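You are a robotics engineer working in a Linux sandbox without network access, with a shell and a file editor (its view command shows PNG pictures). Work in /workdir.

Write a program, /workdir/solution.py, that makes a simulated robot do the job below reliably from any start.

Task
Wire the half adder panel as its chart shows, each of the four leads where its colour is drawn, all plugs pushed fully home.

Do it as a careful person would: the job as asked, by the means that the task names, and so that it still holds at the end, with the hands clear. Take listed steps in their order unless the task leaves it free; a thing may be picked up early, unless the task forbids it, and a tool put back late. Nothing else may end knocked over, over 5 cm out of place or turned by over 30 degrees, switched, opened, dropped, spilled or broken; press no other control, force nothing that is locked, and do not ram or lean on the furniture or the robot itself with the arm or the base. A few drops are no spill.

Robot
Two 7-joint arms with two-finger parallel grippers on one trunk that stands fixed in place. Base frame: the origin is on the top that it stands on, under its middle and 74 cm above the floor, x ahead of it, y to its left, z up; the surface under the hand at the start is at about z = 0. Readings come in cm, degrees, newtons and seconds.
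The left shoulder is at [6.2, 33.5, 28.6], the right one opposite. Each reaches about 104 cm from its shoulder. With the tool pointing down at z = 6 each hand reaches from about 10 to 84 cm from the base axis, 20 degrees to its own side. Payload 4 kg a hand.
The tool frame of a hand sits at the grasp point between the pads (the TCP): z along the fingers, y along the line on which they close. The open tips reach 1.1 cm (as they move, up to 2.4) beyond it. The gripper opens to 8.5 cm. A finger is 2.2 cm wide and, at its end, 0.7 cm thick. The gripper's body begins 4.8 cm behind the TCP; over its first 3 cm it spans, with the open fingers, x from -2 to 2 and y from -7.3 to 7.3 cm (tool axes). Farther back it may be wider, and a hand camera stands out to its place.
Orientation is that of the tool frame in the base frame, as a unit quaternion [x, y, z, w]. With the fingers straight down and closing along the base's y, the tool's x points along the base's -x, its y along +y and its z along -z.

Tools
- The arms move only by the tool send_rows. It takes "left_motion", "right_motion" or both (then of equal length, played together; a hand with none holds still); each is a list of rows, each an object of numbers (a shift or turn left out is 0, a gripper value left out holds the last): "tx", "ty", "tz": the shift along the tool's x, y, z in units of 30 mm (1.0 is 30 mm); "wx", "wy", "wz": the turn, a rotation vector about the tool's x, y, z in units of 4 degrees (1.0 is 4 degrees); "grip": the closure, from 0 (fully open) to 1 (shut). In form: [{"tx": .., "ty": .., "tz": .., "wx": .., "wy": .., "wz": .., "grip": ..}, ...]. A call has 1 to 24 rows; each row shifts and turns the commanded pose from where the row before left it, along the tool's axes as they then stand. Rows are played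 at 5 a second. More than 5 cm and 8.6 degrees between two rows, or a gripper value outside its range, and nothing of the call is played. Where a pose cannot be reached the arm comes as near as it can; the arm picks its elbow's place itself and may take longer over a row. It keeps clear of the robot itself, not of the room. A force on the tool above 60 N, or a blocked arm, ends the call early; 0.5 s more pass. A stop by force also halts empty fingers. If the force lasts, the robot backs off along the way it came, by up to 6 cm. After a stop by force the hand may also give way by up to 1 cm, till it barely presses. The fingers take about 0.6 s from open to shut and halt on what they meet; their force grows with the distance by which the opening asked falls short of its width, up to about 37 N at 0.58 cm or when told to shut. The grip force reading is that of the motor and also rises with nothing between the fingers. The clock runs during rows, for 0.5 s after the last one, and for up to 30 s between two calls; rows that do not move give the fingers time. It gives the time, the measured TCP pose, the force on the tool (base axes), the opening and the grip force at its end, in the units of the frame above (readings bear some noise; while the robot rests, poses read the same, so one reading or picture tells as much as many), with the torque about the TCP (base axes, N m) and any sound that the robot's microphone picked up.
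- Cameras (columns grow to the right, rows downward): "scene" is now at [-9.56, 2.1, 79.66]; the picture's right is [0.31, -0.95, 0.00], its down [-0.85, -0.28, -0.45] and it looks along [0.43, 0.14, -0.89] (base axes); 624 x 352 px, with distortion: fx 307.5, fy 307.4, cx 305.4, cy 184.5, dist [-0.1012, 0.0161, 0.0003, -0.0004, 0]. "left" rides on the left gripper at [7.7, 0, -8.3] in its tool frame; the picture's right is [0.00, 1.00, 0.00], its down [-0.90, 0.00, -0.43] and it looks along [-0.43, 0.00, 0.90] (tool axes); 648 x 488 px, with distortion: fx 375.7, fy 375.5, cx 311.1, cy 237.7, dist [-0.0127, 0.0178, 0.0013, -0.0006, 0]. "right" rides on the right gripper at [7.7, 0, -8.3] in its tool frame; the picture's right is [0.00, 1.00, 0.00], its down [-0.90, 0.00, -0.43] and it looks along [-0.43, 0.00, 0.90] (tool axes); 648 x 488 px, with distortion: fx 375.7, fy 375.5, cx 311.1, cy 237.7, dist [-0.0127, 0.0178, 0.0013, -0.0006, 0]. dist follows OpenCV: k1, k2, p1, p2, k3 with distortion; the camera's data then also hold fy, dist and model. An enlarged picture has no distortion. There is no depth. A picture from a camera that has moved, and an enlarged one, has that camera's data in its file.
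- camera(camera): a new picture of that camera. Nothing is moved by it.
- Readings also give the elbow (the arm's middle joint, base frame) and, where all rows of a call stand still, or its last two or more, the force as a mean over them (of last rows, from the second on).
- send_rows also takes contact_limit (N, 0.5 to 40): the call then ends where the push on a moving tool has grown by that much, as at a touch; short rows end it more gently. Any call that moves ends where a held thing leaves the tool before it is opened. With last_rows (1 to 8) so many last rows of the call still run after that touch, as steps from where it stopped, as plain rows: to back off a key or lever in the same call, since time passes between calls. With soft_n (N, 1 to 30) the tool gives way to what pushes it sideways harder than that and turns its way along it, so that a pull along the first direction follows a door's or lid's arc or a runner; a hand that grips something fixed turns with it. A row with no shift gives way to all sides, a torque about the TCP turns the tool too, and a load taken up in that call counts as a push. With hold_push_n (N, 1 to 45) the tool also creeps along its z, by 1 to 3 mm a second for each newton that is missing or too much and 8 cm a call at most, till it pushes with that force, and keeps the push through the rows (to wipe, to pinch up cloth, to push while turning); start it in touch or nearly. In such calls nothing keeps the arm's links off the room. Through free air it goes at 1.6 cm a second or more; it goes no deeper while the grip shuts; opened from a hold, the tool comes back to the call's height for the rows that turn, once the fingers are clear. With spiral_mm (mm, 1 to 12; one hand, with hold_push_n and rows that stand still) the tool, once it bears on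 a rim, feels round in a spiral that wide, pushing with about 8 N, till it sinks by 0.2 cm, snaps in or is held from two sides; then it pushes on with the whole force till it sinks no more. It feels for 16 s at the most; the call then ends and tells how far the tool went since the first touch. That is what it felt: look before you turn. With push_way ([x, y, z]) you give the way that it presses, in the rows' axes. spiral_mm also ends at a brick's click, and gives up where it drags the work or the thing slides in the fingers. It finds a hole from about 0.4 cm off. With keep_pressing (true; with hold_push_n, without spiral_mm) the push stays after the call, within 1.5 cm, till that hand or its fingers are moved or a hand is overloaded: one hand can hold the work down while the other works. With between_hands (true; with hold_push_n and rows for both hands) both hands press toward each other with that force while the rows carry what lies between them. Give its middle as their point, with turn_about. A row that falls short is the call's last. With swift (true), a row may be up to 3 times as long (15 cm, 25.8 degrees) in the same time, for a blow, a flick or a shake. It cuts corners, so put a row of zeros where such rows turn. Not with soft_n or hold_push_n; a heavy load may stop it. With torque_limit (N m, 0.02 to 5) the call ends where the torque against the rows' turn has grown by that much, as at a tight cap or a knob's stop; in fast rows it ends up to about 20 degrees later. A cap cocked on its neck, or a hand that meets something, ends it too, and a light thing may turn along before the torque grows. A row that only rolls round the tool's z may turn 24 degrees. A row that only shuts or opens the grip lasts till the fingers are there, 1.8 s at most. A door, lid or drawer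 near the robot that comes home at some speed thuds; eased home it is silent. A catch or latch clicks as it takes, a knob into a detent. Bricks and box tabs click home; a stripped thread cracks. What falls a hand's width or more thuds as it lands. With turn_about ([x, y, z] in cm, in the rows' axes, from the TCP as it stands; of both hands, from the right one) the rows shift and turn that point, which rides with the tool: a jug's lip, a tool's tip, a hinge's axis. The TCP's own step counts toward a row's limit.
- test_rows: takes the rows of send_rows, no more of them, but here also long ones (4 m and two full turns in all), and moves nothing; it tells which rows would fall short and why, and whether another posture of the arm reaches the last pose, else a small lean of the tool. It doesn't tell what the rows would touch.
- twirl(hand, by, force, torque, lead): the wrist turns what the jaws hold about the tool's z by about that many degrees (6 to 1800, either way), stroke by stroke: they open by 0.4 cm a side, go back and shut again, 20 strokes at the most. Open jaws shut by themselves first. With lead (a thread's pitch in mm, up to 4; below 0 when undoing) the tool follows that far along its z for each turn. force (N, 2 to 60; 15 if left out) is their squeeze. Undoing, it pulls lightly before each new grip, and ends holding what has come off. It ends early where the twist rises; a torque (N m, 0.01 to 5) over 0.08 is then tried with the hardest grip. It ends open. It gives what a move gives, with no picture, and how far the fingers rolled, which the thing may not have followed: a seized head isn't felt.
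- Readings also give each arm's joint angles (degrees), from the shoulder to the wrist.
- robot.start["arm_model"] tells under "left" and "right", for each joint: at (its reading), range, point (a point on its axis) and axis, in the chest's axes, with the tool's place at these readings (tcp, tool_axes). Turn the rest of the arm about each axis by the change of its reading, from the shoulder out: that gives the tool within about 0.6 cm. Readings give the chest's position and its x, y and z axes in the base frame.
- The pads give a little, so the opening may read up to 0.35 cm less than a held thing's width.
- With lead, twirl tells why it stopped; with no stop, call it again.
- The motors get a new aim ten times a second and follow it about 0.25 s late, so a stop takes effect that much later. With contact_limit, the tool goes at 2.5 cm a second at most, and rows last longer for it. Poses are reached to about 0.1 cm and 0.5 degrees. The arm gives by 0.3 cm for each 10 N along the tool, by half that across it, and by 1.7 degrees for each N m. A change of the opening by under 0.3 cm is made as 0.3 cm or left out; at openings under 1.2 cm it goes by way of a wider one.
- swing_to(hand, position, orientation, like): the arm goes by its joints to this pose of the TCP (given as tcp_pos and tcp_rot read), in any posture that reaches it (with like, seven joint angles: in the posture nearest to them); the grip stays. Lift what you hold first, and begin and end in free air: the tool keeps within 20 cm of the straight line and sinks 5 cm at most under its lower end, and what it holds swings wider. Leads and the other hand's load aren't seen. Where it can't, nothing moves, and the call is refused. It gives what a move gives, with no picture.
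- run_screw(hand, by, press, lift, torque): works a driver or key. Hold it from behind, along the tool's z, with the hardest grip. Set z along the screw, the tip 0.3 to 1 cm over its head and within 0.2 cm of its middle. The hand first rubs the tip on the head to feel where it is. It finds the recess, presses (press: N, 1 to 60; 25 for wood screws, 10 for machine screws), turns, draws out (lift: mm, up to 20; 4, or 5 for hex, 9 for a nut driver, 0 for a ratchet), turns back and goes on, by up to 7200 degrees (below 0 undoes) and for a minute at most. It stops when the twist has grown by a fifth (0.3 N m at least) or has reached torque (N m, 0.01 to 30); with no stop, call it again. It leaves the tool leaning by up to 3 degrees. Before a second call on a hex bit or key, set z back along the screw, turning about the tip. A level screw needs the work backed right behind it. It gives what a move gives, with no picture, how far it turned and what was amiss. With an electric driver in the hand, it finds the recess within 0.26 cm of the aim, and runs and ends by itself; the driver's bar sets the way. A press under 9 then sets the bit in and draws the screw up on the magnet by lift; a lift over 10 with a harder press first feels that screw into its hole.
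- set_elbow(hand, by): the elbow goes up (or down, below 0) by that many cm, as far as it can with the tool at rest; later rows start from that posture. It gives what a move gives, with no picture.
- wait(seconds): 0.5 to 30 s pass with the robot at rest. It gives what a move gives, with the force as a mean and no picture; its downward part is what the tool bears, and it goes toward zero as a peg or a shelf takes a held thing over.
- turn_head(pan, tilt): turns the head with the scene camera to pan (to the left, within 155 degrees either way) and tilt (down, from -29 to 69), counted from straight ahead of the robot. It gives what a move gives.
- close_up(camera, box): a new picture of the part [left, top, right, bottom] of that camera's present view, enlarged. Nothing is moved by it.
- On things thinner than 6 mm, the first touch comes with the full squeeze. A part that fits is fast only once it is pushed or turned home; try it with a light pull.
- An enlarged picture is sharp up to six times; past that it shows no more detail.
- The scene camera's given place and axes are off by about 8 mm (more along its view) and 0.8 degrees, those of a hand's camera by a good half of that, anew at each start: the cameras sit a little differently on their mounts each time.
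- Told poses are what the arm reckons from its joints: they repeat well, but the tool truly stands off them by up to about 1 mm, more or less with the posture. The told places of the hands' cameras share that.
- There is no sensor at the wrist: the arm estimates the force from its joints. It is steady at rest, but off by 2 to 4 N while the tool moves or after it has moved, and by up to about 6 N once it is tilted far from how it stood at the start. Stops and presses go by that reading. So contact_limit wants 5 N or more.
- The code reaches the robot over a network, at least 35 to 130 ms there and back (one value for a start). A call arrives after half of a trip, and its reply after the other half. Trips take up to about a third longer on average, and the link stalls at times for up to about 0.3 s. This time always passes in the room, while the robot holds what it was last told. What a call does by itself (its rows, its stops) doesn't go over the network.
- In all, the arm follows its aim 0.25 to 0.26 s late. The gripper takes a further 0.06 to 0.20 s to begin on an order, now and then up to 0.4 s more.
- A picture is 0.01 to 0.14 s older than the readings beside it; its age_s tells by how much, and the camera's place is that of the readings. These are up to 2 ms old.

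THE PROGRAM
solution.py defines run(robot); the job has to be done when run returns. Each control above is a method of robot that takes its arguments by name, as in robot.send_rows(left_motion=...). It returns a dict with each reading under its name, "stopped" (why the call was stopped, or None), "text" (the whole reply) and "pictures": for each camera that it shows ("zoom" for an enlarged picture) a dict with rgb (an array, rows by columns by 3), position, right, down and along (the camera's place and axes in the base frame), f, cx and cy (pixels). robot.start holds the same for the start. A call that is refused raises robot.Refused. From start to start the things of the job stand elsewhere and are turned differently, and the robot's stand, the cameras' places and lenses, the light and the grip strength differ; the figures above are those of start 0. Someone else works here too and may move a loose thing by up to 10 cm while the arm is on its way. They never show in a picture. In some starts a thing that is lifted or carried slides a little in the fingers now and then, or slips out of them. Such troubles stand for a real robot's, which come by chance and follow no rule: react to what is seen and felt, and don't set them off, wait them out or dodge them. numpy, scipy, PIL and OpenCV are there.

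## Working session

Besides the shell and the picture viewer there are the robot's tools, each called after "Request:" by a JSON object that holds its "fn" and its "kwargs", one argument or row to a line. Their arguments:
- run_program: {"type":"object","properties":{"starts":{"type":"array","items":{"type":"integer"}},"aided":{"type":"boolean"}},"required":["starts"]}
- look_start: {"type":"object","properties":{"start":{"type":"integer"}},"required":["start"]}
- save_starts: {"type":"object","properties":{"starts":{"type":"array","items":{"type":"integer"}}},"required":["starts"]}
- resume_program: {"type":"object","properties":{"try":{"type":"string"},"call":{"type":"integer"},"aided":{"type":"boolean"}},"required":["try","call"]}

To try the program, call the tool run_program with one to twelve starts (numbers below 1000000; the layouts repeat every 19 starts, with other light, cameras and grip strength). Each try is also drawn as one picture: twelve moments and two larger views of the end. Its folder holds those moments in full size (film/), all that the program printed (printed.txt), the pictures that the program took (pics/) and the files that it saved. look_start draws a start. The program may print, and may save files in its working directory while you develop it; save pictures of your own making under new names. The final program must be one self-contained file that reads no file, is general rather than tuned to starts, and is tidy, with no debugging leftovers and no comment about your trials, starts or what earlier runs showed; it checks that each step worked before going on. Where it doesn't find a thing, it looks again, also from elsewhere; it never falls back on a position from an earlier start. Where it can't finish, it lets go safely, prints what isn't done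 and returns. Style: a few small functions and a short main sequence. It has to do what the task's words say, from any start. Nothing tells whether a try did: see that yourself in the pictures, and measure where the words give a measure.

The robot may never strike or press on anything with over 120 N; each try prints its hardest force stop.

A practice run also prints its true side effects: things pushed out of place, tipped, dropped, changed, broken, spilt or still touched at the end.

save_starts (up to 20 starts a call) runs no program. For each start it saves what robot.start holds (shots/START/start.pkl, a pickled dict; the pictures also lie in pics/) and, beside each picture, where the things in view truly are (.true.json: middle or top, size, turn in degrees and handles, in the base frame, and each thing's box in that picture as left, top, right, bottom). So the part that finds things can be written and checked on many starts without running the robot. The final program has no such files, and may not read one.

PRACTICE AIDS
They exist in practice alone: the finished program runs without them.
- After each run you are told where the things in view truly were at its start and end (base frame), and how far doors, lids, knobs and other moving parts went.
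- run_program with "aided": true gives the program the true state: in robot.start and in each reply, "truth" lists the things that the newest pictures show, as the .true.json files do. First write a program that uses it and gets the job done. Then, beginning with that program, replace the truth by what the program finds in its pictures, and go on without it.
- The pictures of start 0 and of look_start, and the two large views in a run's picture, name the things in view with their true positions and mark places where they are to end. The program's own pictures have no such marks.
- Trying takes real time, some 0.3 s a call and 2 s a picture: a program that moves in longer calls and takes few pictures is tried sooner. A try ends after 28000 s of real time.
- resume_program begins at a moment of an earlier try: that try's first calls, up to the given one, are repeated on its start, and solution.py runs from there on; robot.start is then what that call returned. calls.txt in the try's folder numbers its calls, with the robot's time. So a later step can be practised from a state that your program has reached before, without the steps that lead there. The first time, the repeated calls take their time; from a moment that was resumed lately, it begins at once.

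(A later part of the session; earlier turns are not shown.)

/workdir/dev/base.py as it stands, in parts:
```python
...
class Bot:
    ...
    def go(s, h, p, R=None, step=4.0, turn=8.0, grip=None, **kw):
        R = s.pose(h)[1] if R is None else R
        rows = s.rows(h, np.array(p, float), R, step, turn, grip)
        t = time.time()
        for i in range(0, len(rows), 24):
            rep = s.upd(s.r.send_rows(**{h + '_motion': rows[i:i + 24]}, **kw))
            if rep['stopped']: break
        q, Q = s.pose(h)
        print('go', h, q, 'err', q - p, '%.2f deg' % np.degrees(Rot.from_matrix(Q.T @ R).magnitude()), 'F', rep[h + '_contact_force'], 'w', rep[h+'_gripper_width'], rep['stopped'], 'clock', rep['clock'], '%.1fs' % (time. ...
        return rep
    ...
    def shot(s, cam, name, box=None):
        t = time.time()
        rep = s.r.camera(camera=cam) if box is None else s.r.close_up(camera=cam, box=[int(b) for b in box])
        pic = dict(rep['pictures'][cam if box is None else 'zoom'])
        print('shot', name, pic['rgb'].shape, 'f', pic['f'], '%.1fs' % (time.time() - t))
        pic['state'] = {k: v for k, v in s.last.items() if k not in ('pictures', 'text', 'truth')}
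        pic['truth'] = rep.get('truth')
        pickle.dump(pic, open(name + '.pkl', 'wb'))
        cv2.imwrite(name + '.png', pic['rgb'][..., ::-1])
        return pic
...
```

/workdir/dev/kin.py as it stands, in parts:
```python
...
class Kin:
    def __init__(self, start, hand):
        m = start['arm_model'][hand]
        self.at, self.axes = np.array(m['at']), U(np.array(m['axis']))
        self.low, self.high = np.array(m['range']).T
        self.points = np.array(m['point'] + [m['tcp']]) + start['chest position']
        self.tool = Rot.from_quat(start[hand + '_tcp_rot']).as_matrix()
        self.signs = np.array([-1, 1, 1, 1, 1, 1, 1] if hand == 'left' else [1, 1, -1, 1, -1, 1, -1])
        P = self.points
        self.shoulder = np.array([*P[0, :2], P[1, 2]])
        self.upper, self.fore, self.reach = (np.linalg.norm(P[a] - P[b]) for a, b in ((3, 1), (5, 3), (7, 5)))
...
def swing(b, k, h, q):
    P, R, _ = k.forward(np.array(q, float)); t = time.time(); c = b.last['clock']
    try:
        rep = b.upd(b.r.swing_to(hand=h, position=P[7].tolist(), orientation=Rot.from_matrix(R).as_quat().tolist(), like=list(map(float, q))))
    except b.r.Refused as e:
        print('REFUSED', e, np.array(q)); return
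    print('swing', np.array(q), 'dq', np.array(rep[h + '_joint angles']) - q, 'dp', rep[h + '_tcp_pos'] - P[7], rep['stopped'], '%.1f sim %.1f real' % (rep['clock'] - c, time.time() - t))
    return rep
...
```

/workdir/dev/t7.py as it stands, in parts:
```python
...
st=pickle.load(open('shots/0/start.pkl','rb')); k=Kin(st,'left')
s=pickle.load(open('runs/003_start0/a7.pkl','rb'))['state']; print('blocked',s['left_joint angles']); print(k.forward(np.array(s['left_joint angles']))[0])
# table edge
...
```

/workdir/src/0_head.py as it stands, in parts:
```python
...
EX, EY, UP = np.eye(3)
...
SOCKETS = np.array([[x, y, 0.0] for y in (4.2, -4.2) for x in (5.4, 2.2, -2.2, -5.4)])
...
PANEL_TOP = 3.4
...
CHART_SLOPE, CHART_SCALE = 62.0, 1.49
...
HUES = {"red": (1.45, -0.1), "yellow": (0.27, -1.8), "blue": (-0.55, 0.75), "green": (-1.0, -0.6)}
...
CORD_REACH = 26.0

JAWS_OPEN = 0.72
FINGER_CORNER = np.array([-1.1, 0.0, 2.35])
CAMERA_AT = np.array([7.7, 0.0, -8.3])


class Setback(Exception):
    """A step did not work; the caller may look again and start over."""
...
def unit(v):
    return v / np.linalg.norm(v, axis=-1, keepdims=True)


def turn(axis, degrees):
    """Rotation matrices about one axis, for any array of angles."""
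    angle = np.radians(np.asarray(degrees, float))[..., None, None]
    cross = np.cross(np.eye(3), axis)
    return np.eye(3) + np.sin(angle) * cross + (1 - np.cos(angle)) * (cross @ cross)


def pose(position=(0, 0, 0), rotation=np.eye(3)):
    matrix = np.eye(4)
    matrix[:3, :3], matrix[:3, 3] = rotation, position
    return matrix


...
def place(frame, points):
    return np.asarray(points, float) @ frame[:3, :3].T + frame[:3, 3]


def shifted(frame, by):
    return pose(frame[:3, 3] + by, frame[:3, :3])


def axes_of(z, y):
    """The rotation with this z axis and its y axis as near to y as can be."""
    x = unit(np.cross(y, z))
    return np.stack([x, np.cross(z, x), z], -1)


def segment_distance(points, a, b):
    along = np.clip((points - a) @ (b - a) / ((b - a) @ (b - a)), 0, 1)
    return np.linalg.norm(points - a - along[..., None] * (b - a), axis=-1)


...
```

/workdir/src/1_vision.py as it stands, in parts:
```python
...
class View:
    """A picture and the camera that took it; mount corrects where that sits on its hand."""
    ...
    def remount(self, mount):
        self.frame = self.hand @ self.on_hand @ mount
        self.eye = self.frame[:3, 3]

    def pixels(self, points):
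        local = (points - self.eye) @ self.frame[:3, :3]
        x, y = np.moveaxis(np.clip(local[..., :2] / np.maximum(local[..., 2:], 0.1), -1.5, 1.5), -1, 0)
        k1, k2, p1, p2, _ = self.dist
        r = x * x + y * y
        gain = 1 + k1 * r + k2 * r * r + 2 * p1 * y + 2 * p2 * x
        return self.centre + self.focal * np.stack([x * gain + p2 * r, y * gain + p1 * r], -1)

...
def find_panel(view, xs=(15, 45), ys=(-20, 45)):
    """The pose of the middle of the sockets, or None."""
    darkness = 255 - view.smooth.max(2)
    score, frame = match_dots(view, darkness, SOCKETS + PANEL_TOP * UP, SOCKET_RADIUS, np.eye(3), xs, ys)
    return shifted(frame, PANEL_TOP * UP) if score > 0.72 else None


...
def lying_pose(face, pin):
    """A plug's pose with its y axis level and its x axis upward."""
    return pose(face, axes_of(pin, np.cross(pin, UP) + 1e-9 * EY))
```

View /workdir/pics/m.png

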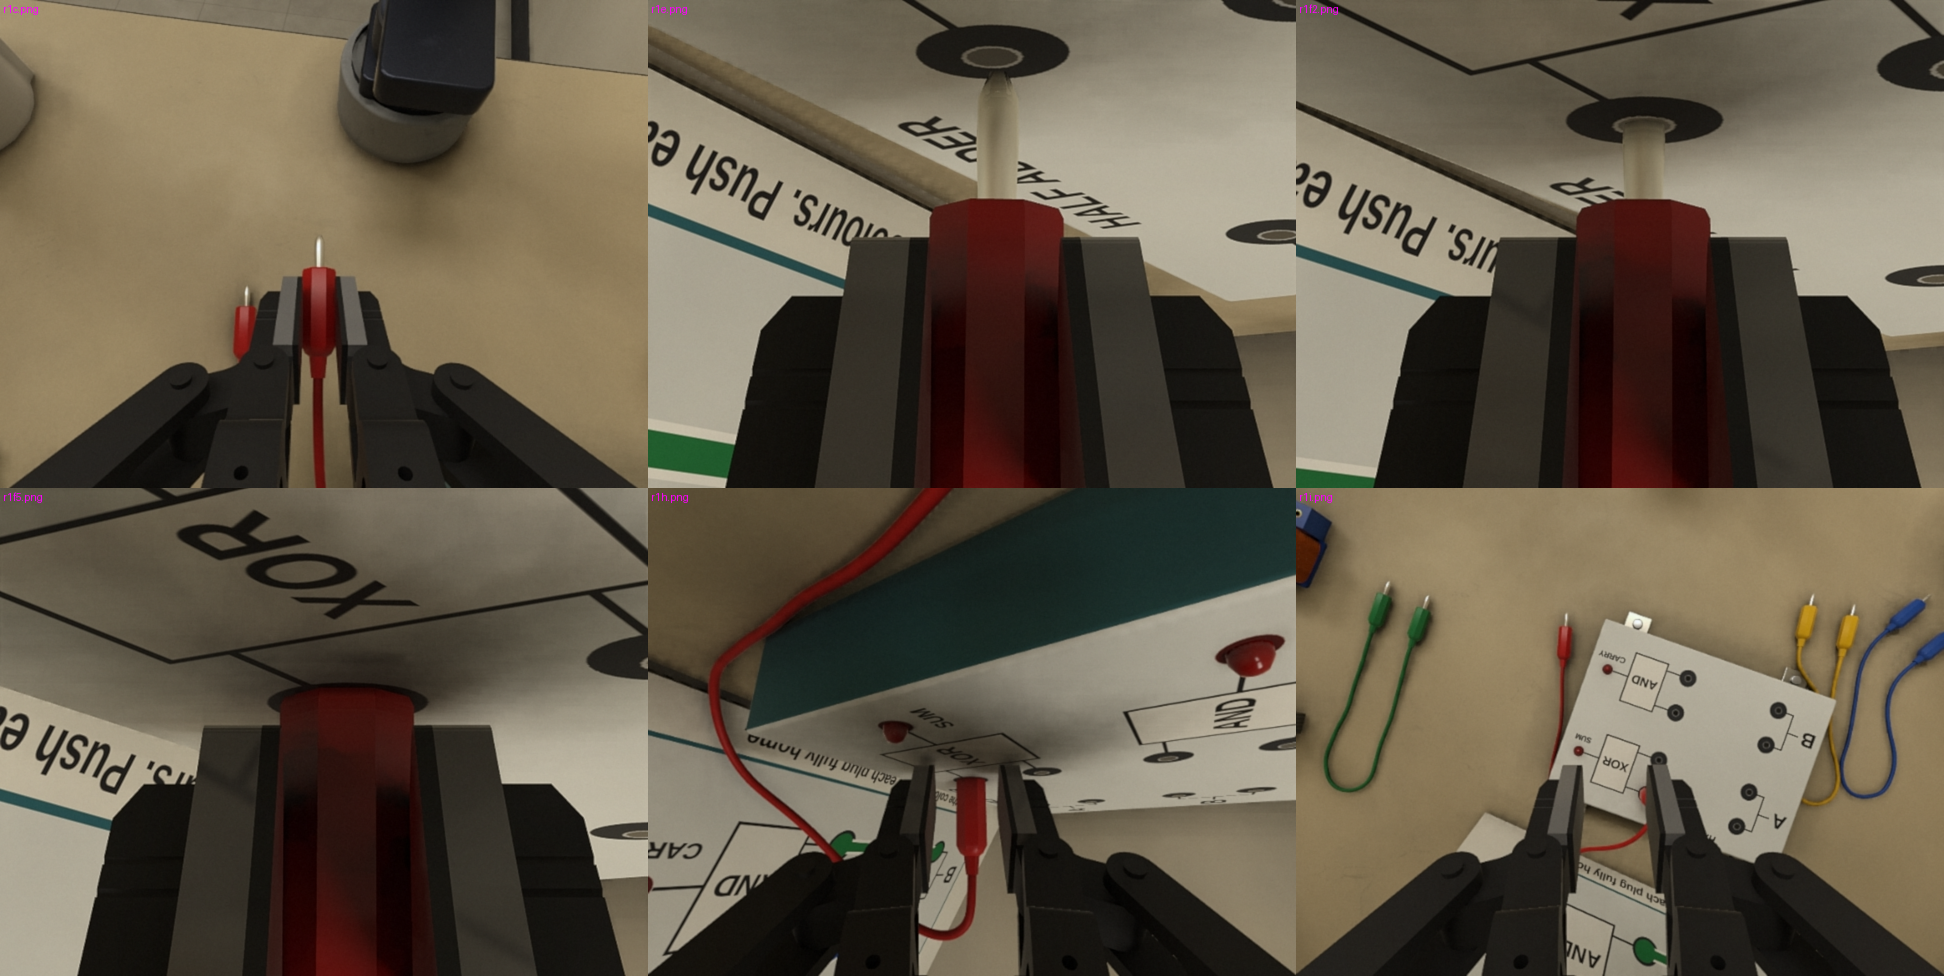

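View /workdir/runs/007_start1/film.png

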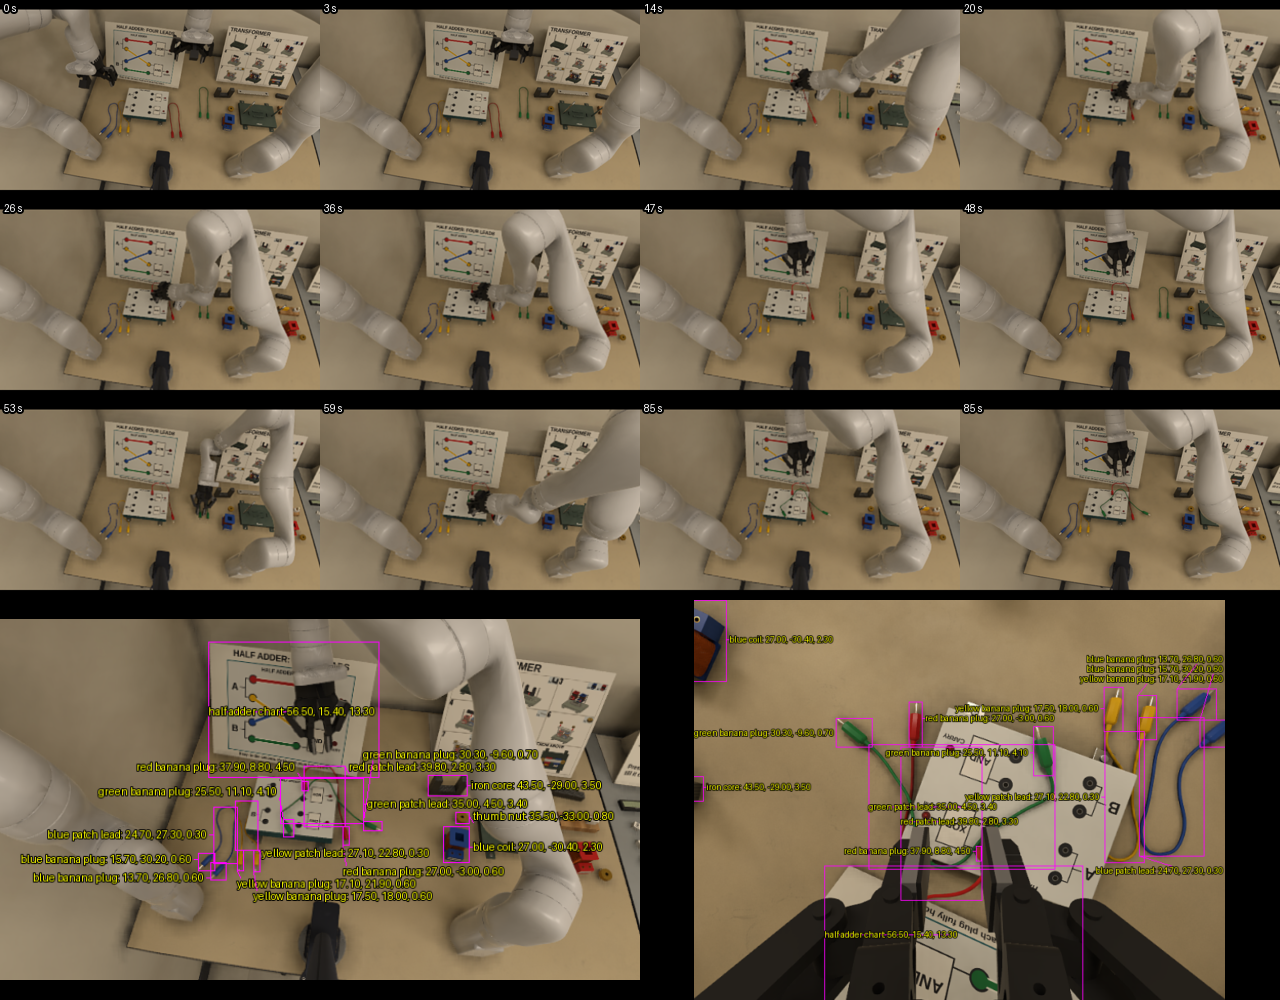

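```bash
cd /workdir; cat dev/t9.py; cat > dev/u1.py <<'E'
exec(open('/workdir/dev/lib.py').read())
P={}
for s in range(19):
    st=pickle.load(open(f'/workdir/shots/{s}/start.pkl','rb'))
    v=View(st['pictures']['scene']); p=find_panel(v); P[s]=p[:3,3]
    T={}
    for f in glob.glob(f'/workdir/shots/{s}/pics/*.true.json'):
        for t in json.load(open(f))['things']: T[(t['name'],tuple(t['centre']))]=t
    print(s,p[:2,3],'|',' ; '.join(f"{t['name']} {np.array(t['centre'][:2])-p[:2,3]} h{t['foot_top_z'][1]} {t['size'][:2]}" for t in T.values() if 'plug' not in t['name'] and 'lead' not in t['name'] and 'size' in t))
E
python dev/u1.py
```

```text
exec(open('/workdir/dev/lib.py').read())
W=(1.05,1.0,0.87)
for i in range(19):
    st=pickle.load(open(f'shots/{i}/start.pkl','rb')); t=time.time()
    v=View(st['pictures']['scene'],W); P=find_panel(v); r=read_chart(v,P) if P is not None else None
    ch=[t for t in json.load(open(f'shots/{i}/pics/000_scene.true.json'))['things'] if 'chart' in t['name']][0]
    print(i,None if P is None else P[:3,3], r and (place(r[0],[9.65,0,0])[:2]-ch['centre'][:2], ''.join(c[0] for c in r[1])),'%.1f'%(time.time()-t))
L=lambda n:pickle.load(open(n+'.pkl','rb'))
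ps=[L(f'runs/006_start1/c{i}') for i in range(6)]
vs=[View(p,W,hand_of(p['state'],'right')) for p in ps]
m,P=fit_mount(vs,pose([32,13,3.4])); print(m,P)
t=time.time()
ims=[]
for c in HUES:
    f=find_plugs([vs[1],vs[5]] if c!='blue' else [vs[2],vs[3]],c); print(c,[desc(p) for p in f],time.time()-t)
ims=[]
for n in ('r1c','r1e','r1f3','r1f6','r1f7','r2c'):
    p=L('runs/007_start1/'+n); H=hand_of(p['state'],'right'); v=View(p,W,H,m)
    g=pose([0,0,0],turn(EY,45)); g=pose(FINGER_CORNER-place(g,[-0.5,0,-2.0]),g[:3,:3])
    f,s=fit_plug([v],'red' if n[1]=='1' else 'green',H@g,slack=(0.3,0.2,0.5,3,10)); d=np.linalg.inv(H@g)@f
    print(n,s,d[:3,3],Rotation.from_matrix(d[:3,:3]).as_rotvec(degrees=True),f[:3,3]); ims.append(draw(v,[f]))
sheet(ims,3)
0 [32.63 12.63] | half adder chart [29.07 -2.33] h26.5 [42.0, 19.3] ; iron core [ 10.87 -41.63] h7.0 [9.0, 2.0] ; blue coil [ -5.63 -43.03] h4.6 [4.8, 6.9] ; thumb nut [  2.87 -45.63] h1.5 [3.0, 3.0]
1 [32.08 13.94] | half adder chart [24.42  1.46] h26.5 [42.0, 19.3] ; iron core [ 11.42 -42.94] h7.0 [9.0, 2.0] ; blue coil [ -5.08 -44.34] h4.6 [4.8, 6.9] ; thumb nut [  3.42 -46.94] h1.5 [3.0, 3.0]
2 [32.52 27.41] | iron core [ 10.98 -41.41] h7.0 [9.0, 2.0] ; blue coil [ -5.52 -42.81] h4.6 [4.8, 6.9] ; thumb nut [  2.98 -45.41] h1.5 [3.0, 3.0] ; half adder chart [27.68 -1.21] h26.5 [42.0, 19.3]
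3 [31.97 14.16] | half adder chart [26.53  1.94] h26.5 [42.0, 19.3] ; iron core [ 11.53 -43.16] h7.0 [9.0, 2.0] ; thumb nut [  3.53 -47.16] h1.5 [3.0, 3.0] ; blue coil [ -4.97 -44.56] h4.6 [4.8, 6.9]
4 [32.3 14.6] | half adder chart [23.5 -1.8] h26.5 [42.0, 19.3] ; iron core [ 11.2 -43.6] h7.0 [9.0, 2.0] ; thumb nut [  3.2 -47.6] h1.5 [3.0, 3.0] ; blue coil [ -5.3 -45. ] h4.6 [4.8, 6.9]
5 [34.6  13.18] | iron core [  8.9  -42.18] h7.0 [9.0, 2.0] ; half adder chart [27.9   4.72] h26.5 [42.0, 19.3] ; blue coil [ -7.6  -43.58] h4.6 [4.8, 6.9] ; thumb nut [  0.9  -46.18] h1.5 [3.0, 3.0]
6 [31.53 11.97] | half adder chart [23.97  2.63] h26.5 [42.0, 19.3] ; iron core [ 11.97 -40.97] h7.0 [9.0, 2.0] ; blue coil [ -4.53 -42.37] h4.6 [4.8, 6.9] ; thumb nut [  3.97 -44.97] h1.5 [3.0, 3.0]
7 [31.32 13.51] | half adder chart [31.08 -3.91] h26.5 [42.0, 19.3] ; iron core [ 12.18 -42.51] h7.0 [9.0, 2.0] ; blue coil [ -4.32 -43.91] h4.6 [4.8, 6.9] ; thumb nut [  4.18 -46.51] h1.5 [3.0, 3.0]
8 [22.99 13.62] | half adder chart [ 29.51 -13.22] h26.5 [42.0, 19.3] ; iron core [ 10.51 -42.62] h7.0 [9.0, 2.0] ; thumb nut [  2.51 -46.62] h1.5 [3.0, 3.0]
9 [32.19 13.07] | half adder chart [28.51  1.33] h26.5 [42.0, 19.3] ; iron core [ 11.31 -42.07] h7.0 [9.0, 2.0] ; blue coil [ -5.19 -43.47] h4.6 [4.8, 6.9] ; thumb nut [  3.31 -46.07] h1.5 [3.0, 3.0]
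10 [34.49 12.3 ] | half adder chart [24.71 -9.  ] h26.5 [42.0, 19.3] ; iron core [  9.01 -41.3 ] h7.0 [9.0, 2.0] ; thumb nut [  1.01 -45.3 ] h1.5 [3.0, 3.0] ; blue coil [ -7.49 -42.7 ] h4.6 [4.8, 6.9]
11 [32.74 13.18] | half adder chart [25.16 -3.28] h26.5 [42.0, 19.3] ; iron core [ 10.76 -42.18] h7.0 [9.0, 2.0] ; blue coil [ -5.74 -43.58] h4.6 [4.8, 6.9] ; thumb nut [  2.76 -46.18] h1.5 [3.0, 3.0]
12 [32.19 13.51] | half adder chart [29.51  0.99] h26.5 [42.0, 19.3] ; iron core [ 11.31 -42.51] h7.0 [9.0, 2.0] ; blue coil [ -5.19 -43.91] h4.6 [4.8, 6.9] ; thumb nut [  3.31 -46.51] h1.5 [3.0, 3.0]
13 [30.99 13.4 ] | half adder chart [24.81  5.6 ] h26.5 [42.0, 19.3] ; iron core [ 12.51 -42.4 ] h7.0 [9.0, 2.0] ; blue coil [ -3.99 -43.8 ] h4.6 [4.8, 6.9] ; thumb nut [  4.51 -46.4 ] h1.5 [3.0, 3.0]
14 [33.83 13.18] | half adder chart [25.97 -0.88] h26.5 [42.0, 19.3] ; iron core [  9.67 -42.18] h7.0 [9.0, 2.0] ; thumb nut [  1.67 -46.18] h1.5 [3.0, 3.0] ; blue coil [ -6.83 -43.58] h4.6 [4.8, 6.9]
15 [32.85 22.16] | iron core [ 10.65 -41.16] h7.0 [9.0, 2.0] ; blue coil [ -5.85 -42.56] h4.6 [4.8, 6.9] ; thumb nut [  2.65 -45.16] h1.5 [3.0, 3.0] ; half adder chart [27.85  0.84] h26.5 [42.0, 19.3]
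16 [32.3  12.63] | half adder chart [22.7  -0.83] h26.5 [42.0, 19.3] ; iron core [ 11.2  -41.63] h7.0 [9.0, 2.0] ; blue coil [ -5.3  -43.03] h4.6 [4.8, 6.9] ; thumb nut [  3.2  -45.63] h1.5 [3.0, 3.0]
17 [34.05 13.07] | half adder chart [28.45 -0.87] h26.5 [42.0, 19.3] ; iron core [  9.45 -42.07] h7.0 [9.0, 2.0] ; thumb nut [  1.45 -46.07] h1.5 [3.0, 3.0] ; blue coil [ -7.05 -43.47] h4.6 [4.8, 6.9]
18 [26.83 34.09] | half adder chart [26.27  2.71] h26.5 [42.0, 19.3] ; iron core [ 11.67 -43.09] h7.0 [9.0, 2.0] ; thumb nut [  3.67 -47.09] h1.5 [3.0, 3.0] ; blue coil [ -4.83 -44.49] h4.6 [4.8, 6.9] ; transformer leaflet [ 31.07 -61.09] h26.5 [42.0, 19.3] ; clamp bar [ 15.67 -61.09] h1.2 [18.0, 2.4]
```

```bash
cd /workdir; cat > src/2_arms.py <<'E'


# ---------------------------------------------------------------- the room and the arms

class Room:
    """What is known of the bench, and so what the arms must keep clear of."""

    def __init__(self, panel, white):
        self.panel, self.white = panel, white
        self.chart = None
        self.loose = {colour: [] for colour in HUES}
        self.seated = {}

    def socket(self, index):
        return place(self.panel, SOCKETS[index])

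    def boxes(self):
        """Frame, low corner and high corner of the table, walls, panel, neighbouring kit and chart."""
        table = pose(self.panel[:3, 3] - PANEL_TOP * UP)
        chart = pose([12, 0, 0]) if self.chart is None else self.chart
        half_width = 40 if self.chart is None else 22.5
        return [(table, *corners) for corners in FIXTURES] + [
            (table @ chart @ pose(rotation=turn(EY, -CHART_SLOPE)), (0, -half_width, -15), (31, half_width, 1))]

    def rods(self, but=None):
        """Ends and radius of the mast's parts and of every known plug."""
        plugs = [plug for plugs in self.loose.values() for plug in plugs if plug is not but]
        plugs += [pose(self.socket(index), PIN_DOWN) for index in self.seated]
        return MAST + [(*place(plug, [[0, 0, -0.2], [0, 0, -3.1]]), 0.62) for plug in plugs]

    def distance(self, points, rods):
        gaps = [segment_distance(points, np.array(a), np.array(b)) - radius for a, b, radius in rods]
        for frame, low, high in self.boxes():
            local = place(np.linalg.inv(frame), points)
            out = np.maximum(low - local, local - high)
            gaps.append(np.linalg.norm(np.maximum(out, 0), axis=-1) + np.minimum(out.max(-1), 0))
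        return reduce(np.minimum, gaps)


class Kinematics:
    """An arm's joints. Postures are rows of seven joint angles."""

    def __init__(self, start, side):
        model = start["arm_model"][side]
        self.at, self.axes = np.array(model["at"]), unit(np.array(model["axis"]))
        self.limits = np.array(model["range"], float).T
        self.points = np.array(model["point"] + [model["tcp"]]) + start["chest position"]
        self.tool = Rotation.from_quat(start[f"{side}_tcp_rot"]).as_matrix()
        self.signs = np.array([-1, 1, 1, 1, 1, 1, 1] if side == "left" else [1, 1, -1, 1, -1, 1, -1])
        self.shoulder = np.append(self.points[0, :2], self.points[1, 2])
        self.lengths = np.linalg.norm(np.diff(self.points[1::2], axis=0), axis=1)

    def forward(self, q):
        """Points on the joints' axes and the TCP, the tool's rotation, and the joints' axes."""
        rotation = np.broadcast_to(np.eye(3), q.shape[:-1] + (3, 3))
        points, axes = [np.broadcast_to(self.points[0], q.shape[:-1] + (3,))], []
        for j, axis in enumerate(self.axes):
            axes.append(rotation @ axis)
            rotation = rotation @ turn(axis, q[..., j] - self.at[j])
            points.append(points[-1] + rotation @ (self.points[j + 1] - self.points[j]))
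        return np.stack(points, -2), rotation @ self.tool, np.stack(axes, -2)

    def slack(self, q):
        return np.minimum(q - self.limits[0], self.limits[1] - q).min(-1)

    def postures(self, target):
        """Postures that roughly reach a pose, for a range of places of the elbow."""
        upper, fore, hand = self.lengths
        to_wrist = place(target, [0, 0, -hand]) - self.shoulder
        span, way = np.linalg.norm(to_wrist), unit(to_wrist)
        along = (upper ** 2 - fore ** 2 + span ** 2) / (2 * span)
        if abs(along) > upper - 1:
            return np.zeros((0, 7))
        aside = turn(way, np.arange(-70, 71, 10)) @ unit(UP - way * way[2])
        elbow = along * way + np.sqrt(upper ** 2 - along ** 2) * aside
        u, f = unit(elbow), unit(to_wrist - elbow)
        hinge = np.cross(u, f)
        first = Rotation.from_matrix(axes_of(u, hinge)).as_euler("ZYZ", degrees=True)
        last = Rotation.from_matrix(axes_of(f, hinge).swapaxes(1, 2) @ target[:3, :3]).as_euler("ZYZ", degrees=True)
        bend = np.degrees(np.arccos((u * f).sum(-1)))[:, None]
        q = np.vstack([np.hstack([a, bend, b + [0, 0, 180]])
                       for a in (first, first * [1, -1, 1] + [180, 0, 180])
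                       for b in (last, last * [1, -1, 1] + [180, 0, 180])])
        q = (q * self.signs + 180) % 360 - 180
        return q[self.slack(q) > 4]

    def refine(self, q, position, rotation=None):
        """Brings postures to a position, and to a rotation if given, by the least joint motion."""
        for _ in range(3):
            points, tool, axes = self.forward(q)
            effect, error = np.cross(axes, points[:, 7:] - points[:, :7]), position - points[:, 7]
            if rotation is not None:
                effect = np.concatenate([effect, 20 * axes], -1)
                error = np.hstack([error, 20 * Rotation.from_matrix(rotation @ tool.swapaxes(1, 2)).as_rotvec()])
            damped = effect.swapaxes(1, 2) @ effect + np.eye(error.shape[1])
            q = q + np.degrees(effect @ np.linalg.solve(damped, error[..., None]))[..., 0]
        return q


class Arm(Kinematics):
    """One arm with its camera: plans clear of the room, moves and looks."""

    def __init__(self, robot, side, readings, room):
        super().__init__(robot.start, side)
        self.robot, self.side, self.readings, self.room = robot, side, readings, room
        self.other, self.mount, self.parked = None, np.eye(4), False

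    def reading(self, name):
        return np.array(self.readings[f"{self.side}_{name}"], float)

    @property
    def q(self):
        return self.reading("joint angles")

    @property
    def tcp(self):
        return pose(self.reading("tcp_pos"), Rotation.from_quat(self.reading("tcp_rot")).as_matrix())

    # Planning

    def clearance(self, q, rods):
        """For each posture, the least gap of the fingertips and that of all the rest."""
        points, tool, _ = self.forward(q)
        links = [points[:, a] + share * (points[:, a + 2] - points[:, a]) for a, share, _ in ARM_BALLS]
        balls = np.concatenate([points[:, 7:] + HAND_BALLS[:, :3] @ tool.swapaxes(1, 2), np.stack(links, 1)], 1)
        columns = [(arm.shoulder * [1, 1, 0], arm.shoulder, 5.2) for arm in (self, self.other)]
        gaps = self.room.distance(balls, rods + columns) - np.append(HAND_BALLS[:, 3], [r for *_, r in ARM_BALLS])
        tips = np.append(HAND_BALLS[:, 3] < 1, np.zeros(len(ARM_BALLS), bool))
        return gaps[:, tips].min(1), gaps[:, ~tips].min(1)

    def rods(self):
        points = self.forward(self.q)[0]
        return [(points[a], points[a + 2], radius) for a, radius in ((1, 7), (3, 6.5), (5, 10))]

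    def stances(self, poses, but=None):
        """The postures at the first pose from which rows can follow the others, and a cost for each."""
        q, trail = self.postures(poses[0]), []
        if not len(q):
            return q, np.zeros(0)
        for target in poses:
            q = self.refine(q, target[:3, 3], target[:3, :3])
            trail.append(q)
        trail = np.array(trail)
        trail = trail[:, (self.slack(trail).min(0) > 5) & (np.abs(trail - trail[0]).max((0, 2)) < 45)]
        tips, rest = (gap.reshape(len(poses), -1).min(0) if len(gap) else gap
                      for gap in self.clearance(trail.reshape(-1, 7), self.room.rods(but)))
        cost = 60 * np.maximum(0, 1.5 - rest) + 4 * np.maximum(0, 15 - self.slack(trail).min(0))
        cost += 2 * np.maximum(0, 62 - self.forward(trail[-1])[0][:, 3, 2])
        clear = np.minimum(tips, rest) > 0
        return trail[0][clear], cost[clear]

    def route(self, start, goal, anchor=None):
        """Waypoints between two postures that keep clear and within a cord's reach of the anchor, or None."""
        rods = self.room.rods() + self.other.rods()
        ends = self.forward(np.array([start, goal]))[0][:, 7]
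        share = np.linspace(0, 1, 2 + int(np.abs(goal - start).max() / 40))[:, None]
        for rise in (0, 6, 14):
            if rise and len(share) == 2:
                share = np.array([[0], [0.5], [1]])
            line = ends[0] + share * (ends[1] - ends[0]) + rise * np.sin(np.pi * share) * UP
            waypoints = self.refine(start + share * (goal - start), line)
            path = np.vstack(np.linspace(waypoints[:-1], waypoints[1:], 7, axis=1))
            tcps = self.forward(path)[0][:, 7]
            gaps = np.minimum(self.clearance(path, rods)[1], tcps[:, 2] - TRAVEL_FLOOR)
            within = anchor is None or np.linalg.norm(tcps - anchor, axis=1).max() < CORD_REACH
            smooth = np.abs(np.diff(waypoints, axis=0)).max() < 60 and self.slack(waypoints[1:]).min() > 3
            if gaps.min() > min(0, gaps[0] - 0.2) and within and smooth:
                return waypoints[1:]
        return None

    # Moving

    def call(self, control, **arguments):
        try:
            reply = getattr(self.robot, control)(**arguments)
        except self.robot.Refused as refusal:
            raise Setback(f"{control} was refused: {refusal}") from None
        self.readings.update(reply)
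        return reply

    def travel(self, goals, costs, anchor=None):
        """Swings to the cheapest of these postures to which there is a clear route."""
        for goal in goals[np.argsort(costs + effort(self.q, goals))][:25]:
            waypoints = self.route(self.q, goal, anchor)
            if waypoints is not None:
                break
        else:
            raise Setback(f"no clear route for the {self.side} arm")
        self.parked = False
        for q in waypoints:
            points, tool, _ = self.forward(q)
            stop = self.call("swing_to", hand=self.side, position=points[7].tolist(), like=q.tolist(),
                             orientation=Rotation.from_matrix(tool).as_quat().tolist())["stopped"]
            if stop:
                raise Setback(f"the {self.side} arm was stopped: {stop}")

    def move(self, target, step=3.0, **limits):
        """Goes straight to a pose by rows; tells why it was stopped, if it was."""
        change = np.linalg.inv(self.tcp) @ target
        spin = Rotation.from_matrix(change[:3, :3]).as_rotvec(degrees=True)
        count = 1 + int(max(np.linalg.norm(change[:3, 3]) / step, np.linalg.norm(spin) / 7))
        shifts = Rotation.from_rotvec(np.outer(-np.arange(count) / count, spin), degrees=True).apply(change[:3, 3])
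        rows = [dict(zip(("tx", "ty", "tz", "wx", "wy", "wz"), (np.append(shift / 3, spin / 4) / count).tolist()))
                for shift in shifts]
        for first in range(0, count, 24):
            stop = self.call("send_rows", **{f"{self.side}_motion": rows[first:first + 24]}, **limits)["stopped"]
            if stop:
                return stop
        return None

    def shift(self, by, step=3.0, **limits):
        return self.move(shifted(self.tcp, by), step, **limits)

    def grip(self, closure):
        self.call("send_rows", **{f"{self.side}_motion": [{"grip": closure}]})
        return self.reading("gripper_width")

    def look(self, at=None, zoom=3.0):
        """A picture from the hand: the whole view, or enlarged round a point."""
        if at is None:
            picture = self.call("camera", camera=self.side)["pictures"][self.side]
        else:
            whole = self.robot.start["pictures"][self.side]
            size = np.array(whole["rgb"].shape[1::-1])
            lens = View(whole, hand=hand_at(self.robot.start, self.side))
            lens.hand = self.tcp
            lens.remount(self.mount)
            corner = np.clip(lens.pixels(at) - size / zoom / 2, 0, size - size / zoom)
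            box = np.append(corner, corner + size / zoom).astype(int).tolist()
            picture = self.call("close_up", camera=self.side, box=box)["pictures"]["zoom"]
        return View(picture, self.room.white, self.tcp, self.mount)


def hand_at(readings, side):
    return pose(readings[f"{side}_tcp_pos"], Rotation.from_quat(readings[f"{side}_tcp_rot"]).as_matrix())


def effort(start, goal):
    """How far the joints have to go, the heavy ones counting more."""
    return np.linalg.norm((goal - start) * [1, 1.5, 1, 1, 0.7, 0.7, 0.6], axis=-1)
E
python - <<'E'
import re
s=open('/workdir/src/0_head.py').read()
s=s.replace('''JAWS_OPEN = 0.72
FINGER_CORNER = np.array([-1.1, 0.0, 2.35])
CAMERA_AT = np.array([7.7, 0.0, -8.3])
''','''PIN_DOWN = np.diag([1.0, -1.0, -1.0])

# Boxes, from the table under the sockets' middle: table, two walls, panel, and the kit next to it.
FIXTURES = np.array([[(-99, -199, -50), (99, 99, 0)], [(-99, 30.3, 0), (99, 99, 199)], [(46, -199, 0), (99, 99, 199)],
                     [(-8, -12.7, 0), (8, 8.75, PANEL_TOP)], [(-20, -99, 0), (99, -37, 7.5)],
                     [(-20, -99, 0), (99, -48, 14)], [(19, -99, 0), (99, -38, 28)]])
MAST = [((0, 0, 0), (0, 0, 6), 5.0), ((6.7, 0, 9.3), (-8, 0, 13.3), 4.0), ((0, 0, 12), (-15, 0, 70), 3.0),
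        ((-15, 0, 74), (-10, 2, 80), 9.0)]

# Balls that enclose the hand (x, y, z, radius in the tool frame) and the arm (joint, share of the link, radius).
HAND_BALLS = np.array([(x, side * y, z, r) for side in (1, -1) for x, y, z, r in (
    (-0.75, 1.45, 2.0, 0.35), (0.75, 1.45, 2.0, 0.35), (-0.45, 1.8, 1.2, 0.7), (0.45, 1.8, 1.2, 0.7),
    (-0.45, 1.8, 0.1, 0.7), (0.45, 1.8, 0.1, 0.7), (0, 1.9, -1.6, 1.4), (0, 2.8, -4, 2.0), (0, 4.7, -6.8, 1.9),
    (0, 1.6, -6.8, 2.4), (5.6, 2.4, -15.4, 2.6))]
    + [(0, 0, z, r) for z, r in ((-10.5, 4.2), (-15, 4.7), (-20, 4.8), (-25.5, 5.3), (-31, 5.8))]
    + [(8.35, 0, -10, 2.0), (5.5, 0, -11.5, 1.8), (-4, 0, -10.5, 2.6)])
ARM_BALLS = [(1, share, 6.0) for share in (0.35, 0.55, 0.8, 1)] + [(3, share, 5.6) for share in (0.25, 0.5, 0.75)]

JAWS_OPEN = 0.72
FINGER_TIP = np.array([[-1.1, 0, 2.35], [1.1, 0, 2.35]])
CAMERA_AT = np.array([7.7, 0.0, -8.3])
TRAVEL_FLOOR = 10.5
''')
open('/workdir/src/0_head.py','w').write(s)
E
cat > dev/u2.py <<'E'
exec(open('/workdir/dev/lib.py').read())
class Fake:
    def __init__(s, st): s.start=st
def truth_pose(t):
    a=np.radians(t['yaw']-90); ph=np.radians(t['tilt']); pin=np.array([np.cos(a)*np.sin(ph),np.sin(a)*np.sin(ph),-np.cos(ph)])
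    return lying_pose(np.array(t['centre'])+1.1*pin,pin)
def setup(s):
    st=pickle.load(open(f'/workdir/shots/{s}/start.pkl','rb'))
    T={}
    for f in glob.glob(f'/workdir/shots/{s}/pics/*.true.json'):
        for t in json.load(open(f))['things']: T[(t['name'],tuple(t['centre']))]=t
    T=list(T.values())
    p=find_panel(View(st['pictures']['scene']))
    core=[t for t in T if t['name']=='iron core'][0]['centre']
    p=pose([p[0,3],core[1]+42,3.4])
    room=Room(p,(1,1,1)); ch=[t for t in T if 'chart' in t['name']][0]
    R=turn(UP,ch['yaw']+90); room.chart=pose(np.array(ch['centre'])*[1,1,0]-R@[9.65,0,0]-p[:3,3]*[1,1,0],R)
    for t in T:
        if 'plug' in t['name']: room.loose[t['name'].split()[0]].append(truth_pose(t))
    rd=dict(st); arms=[Arm(Fake(st),h,rd,room) for h in ('left','right')]
    arms[0].other,arms[1].other=arms[1],arms[0]
    return room,arms
def grasp(tilt, flipped=False, roll=0):
    R=turn(EY,tilt-90)@turn(UP,180*flipped)
    tip=FINGER_TIP@R.T
    return pose(rotation=turn(UP,roll))@pose([-0.5-tip[:,0].min(),0,-1.37-tip[:,2].mean()],R)
if __name__=='__main__':
  for s in range(19):
    room,arms=setup(s); t=time.time(); out=[]
    for c,ps in room.loose.items():
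        for p in ps:
            r=''
            for a in arms:
                for th in (38,45,52):
                    low=p@grasp(th); q,cost=a.stances([shifted(low,h*UP) for h in (11,7,3.5,0)],p)
                    r+='-' if not len(q) else str(min(9,int(cost.min()/20)))
                r+=' '
            out.append(f'{c[0]}({p[0,3]:.0f},{p[1,3]-room.panel[1,3]:.0f}) {r}')
    print(s,'|'.join(out),'%.1f'%(time.time()-t))
E
python dev/u2.py
```

```text
0 r(35,-16) 5-- 5-- |r(35,-20) 4-- 3-- |y(14,9) 111 2-- |y(16,5) 114 14- |b(25,22) 001 --- |b(24,16) 001 222 |g(16,-14) 024 013 |g(14,-18) 011 000  0.7
1 r(17,-17) 024 024 |r(17,-21) 011 001 |y(16,9) 025 146 |y(16,5) 13- 24- |b(15,18) 104 114 |b(13,14) 11- 12- |g(29,-30) 447 333 |g(29,-34) --- ---  0.8
2 r(33,-18) 1-- 2-- |r(33,-22) 1-- 2-- |y(16,9) 11- 23- |b(26,24) 001 --- |b(24,21) 000 --- |g(19,-25) 001 011 |g(20,-29) 001 011  0.6
3 r(15,-11) 01- 02- |r(16,-14) 01- 02- |y(15,12) 015 116 |y(15,8) 01- 12- |b(15,21) 101 112 |b(14,18) 101 111 |g(24,-21) 012 012 |g(25,-25) 011 011  0.9
4 r(16,-13) 02- 02- |r(16,-17) 012 002 |y(13,12) 101 122 |y(13,8) 01- 12- |b(20,19) 011 --- |b(20,15) 011 --- |g(31,-29) 1-- 1-- |g(33,-32) 1-- 1--  0.8
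5 r(31,-15) --- --- |r(31,-19) 117 015 |y(18,15) 011 2-- |y(18,11) 014 125 |b(19,25) --5 --- |b(18,21) 001 --- |g(13,-17) 011 001 |g(13,-21) 011 000  0.7
6 r(31,-16) --- --- |r(32,-20) --- --- |y(15,5) 124 14- |y(16,2) 34- 46- |b(16,15) 011 2-- |b(16,11) 13- 25- |g(22,-17) 113 002 |g(21,-21) 112 001  0.8
7 r(32,-18) 13- 12- |r(32,-22) 12- 01- |y(12,9) -21 3-- |y(14,5) 213 24- |b(25,27) 001 222 |b(22,24) 001 112 |g(14,-18) 011 000 |g(13,-22) 111 000  0.8
8 r(8,-16) --- --- |r(7,-20) 011 111 |y(28,18) 0-- 1-- |y(26,14) 3-- 4-- |b(25,27) --- --- |b(24,23) 00- --- |g(21,-26) --- --- |g(19,-30) --- ---  0.7
9 r(18,-16) 34- 34- |r(18,-20) 011 001 |y(14,6) 01- 12- |y(14,2) 01- 12- |b(19,22) 001 111 |b(16,19) 004 115 |g(38,-25) 5-- 4-- |g(39,-29) --- 16-  0.8
10 r(18,-16) 01- 01- |r(19,-19) 011 001 |y(19,16) 011 --- |y(19,12) 13- 25- |b(28,19) 011 --- |b(29,14) 12- --- |g(15,-23) 012 012 |g(15,-27) 111 000  0.7
11 r(14,-10) 01- 02- |r(16,-14) 01- 02- |y(20,16) 02- 12- |y(18,13) 01- 12- |b(22,26) -55 --- |b(21,22) 001 --- |g(31,-30) 14- 14- |g(33,-33) 1-- 1--  0.7
12 r(23,-15) 213 111 |r(21,-19) 113 000 |y(34,16) 0-- --- |y(35,12) 3-- --- |b(12,11) 01- 12- |b(10,7) 01- 01- |g(32,-29) --- --- |g(30,-33) --- ---  0.6
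13 r(33,-18) 4-- 4-- |r(34,-22) --- --- |y(18,17) 01- 12- |y(15,14) 01- 12- |b(27,18) 0-- --- |g(31,-28) --- --- |g(29,-31) --- ---  0.6
14 r(16,-8) 02- 01- |r(15,-11) 011 001 |y(18,16) 011 --- |y(19,12) 123 --- |b(25,26) --- --- |b(25,22) 123 --- |g(22,-21) 112 001 |g(21,-25) 112 001  0.6
15 r(20,-16) 123 123 |r(19,-20) 011 001 |y(37,18) --- --- |y(37,14) --- --- |b(19,17) 4-- --- |b(20,13) 011 --- |g(27,-26) 014 114 |g(28,-30) 114 014  0.6
16 r(18,-17) 111 000 |r(16,-20) 112 000 |y(21,14) 002 --- |y(22,11) --- --- |b(13,23) --- --- |b(13,19) 111 --- |g(12,-11) 01- 01- |g(11,-15) 001 000  0.6
17 r(15,-5) 01- 12- |r(16,-9) 01- 02- |y(19,15) 03- --- |y(20,12) 122 --- |b(14,24) --- --- |b(14,20) 101 --- |g(32,-26) 11- 11- |g(34,-30) 11- 11-  0.6
18 r(10,-7) 13- 13- |r(9,-10) 101 001 |y(29,17) --- --- |y(29,13) --- --- |g(20,-29) 3-- 3-- |g(19,-32) --- ---  0.5
```

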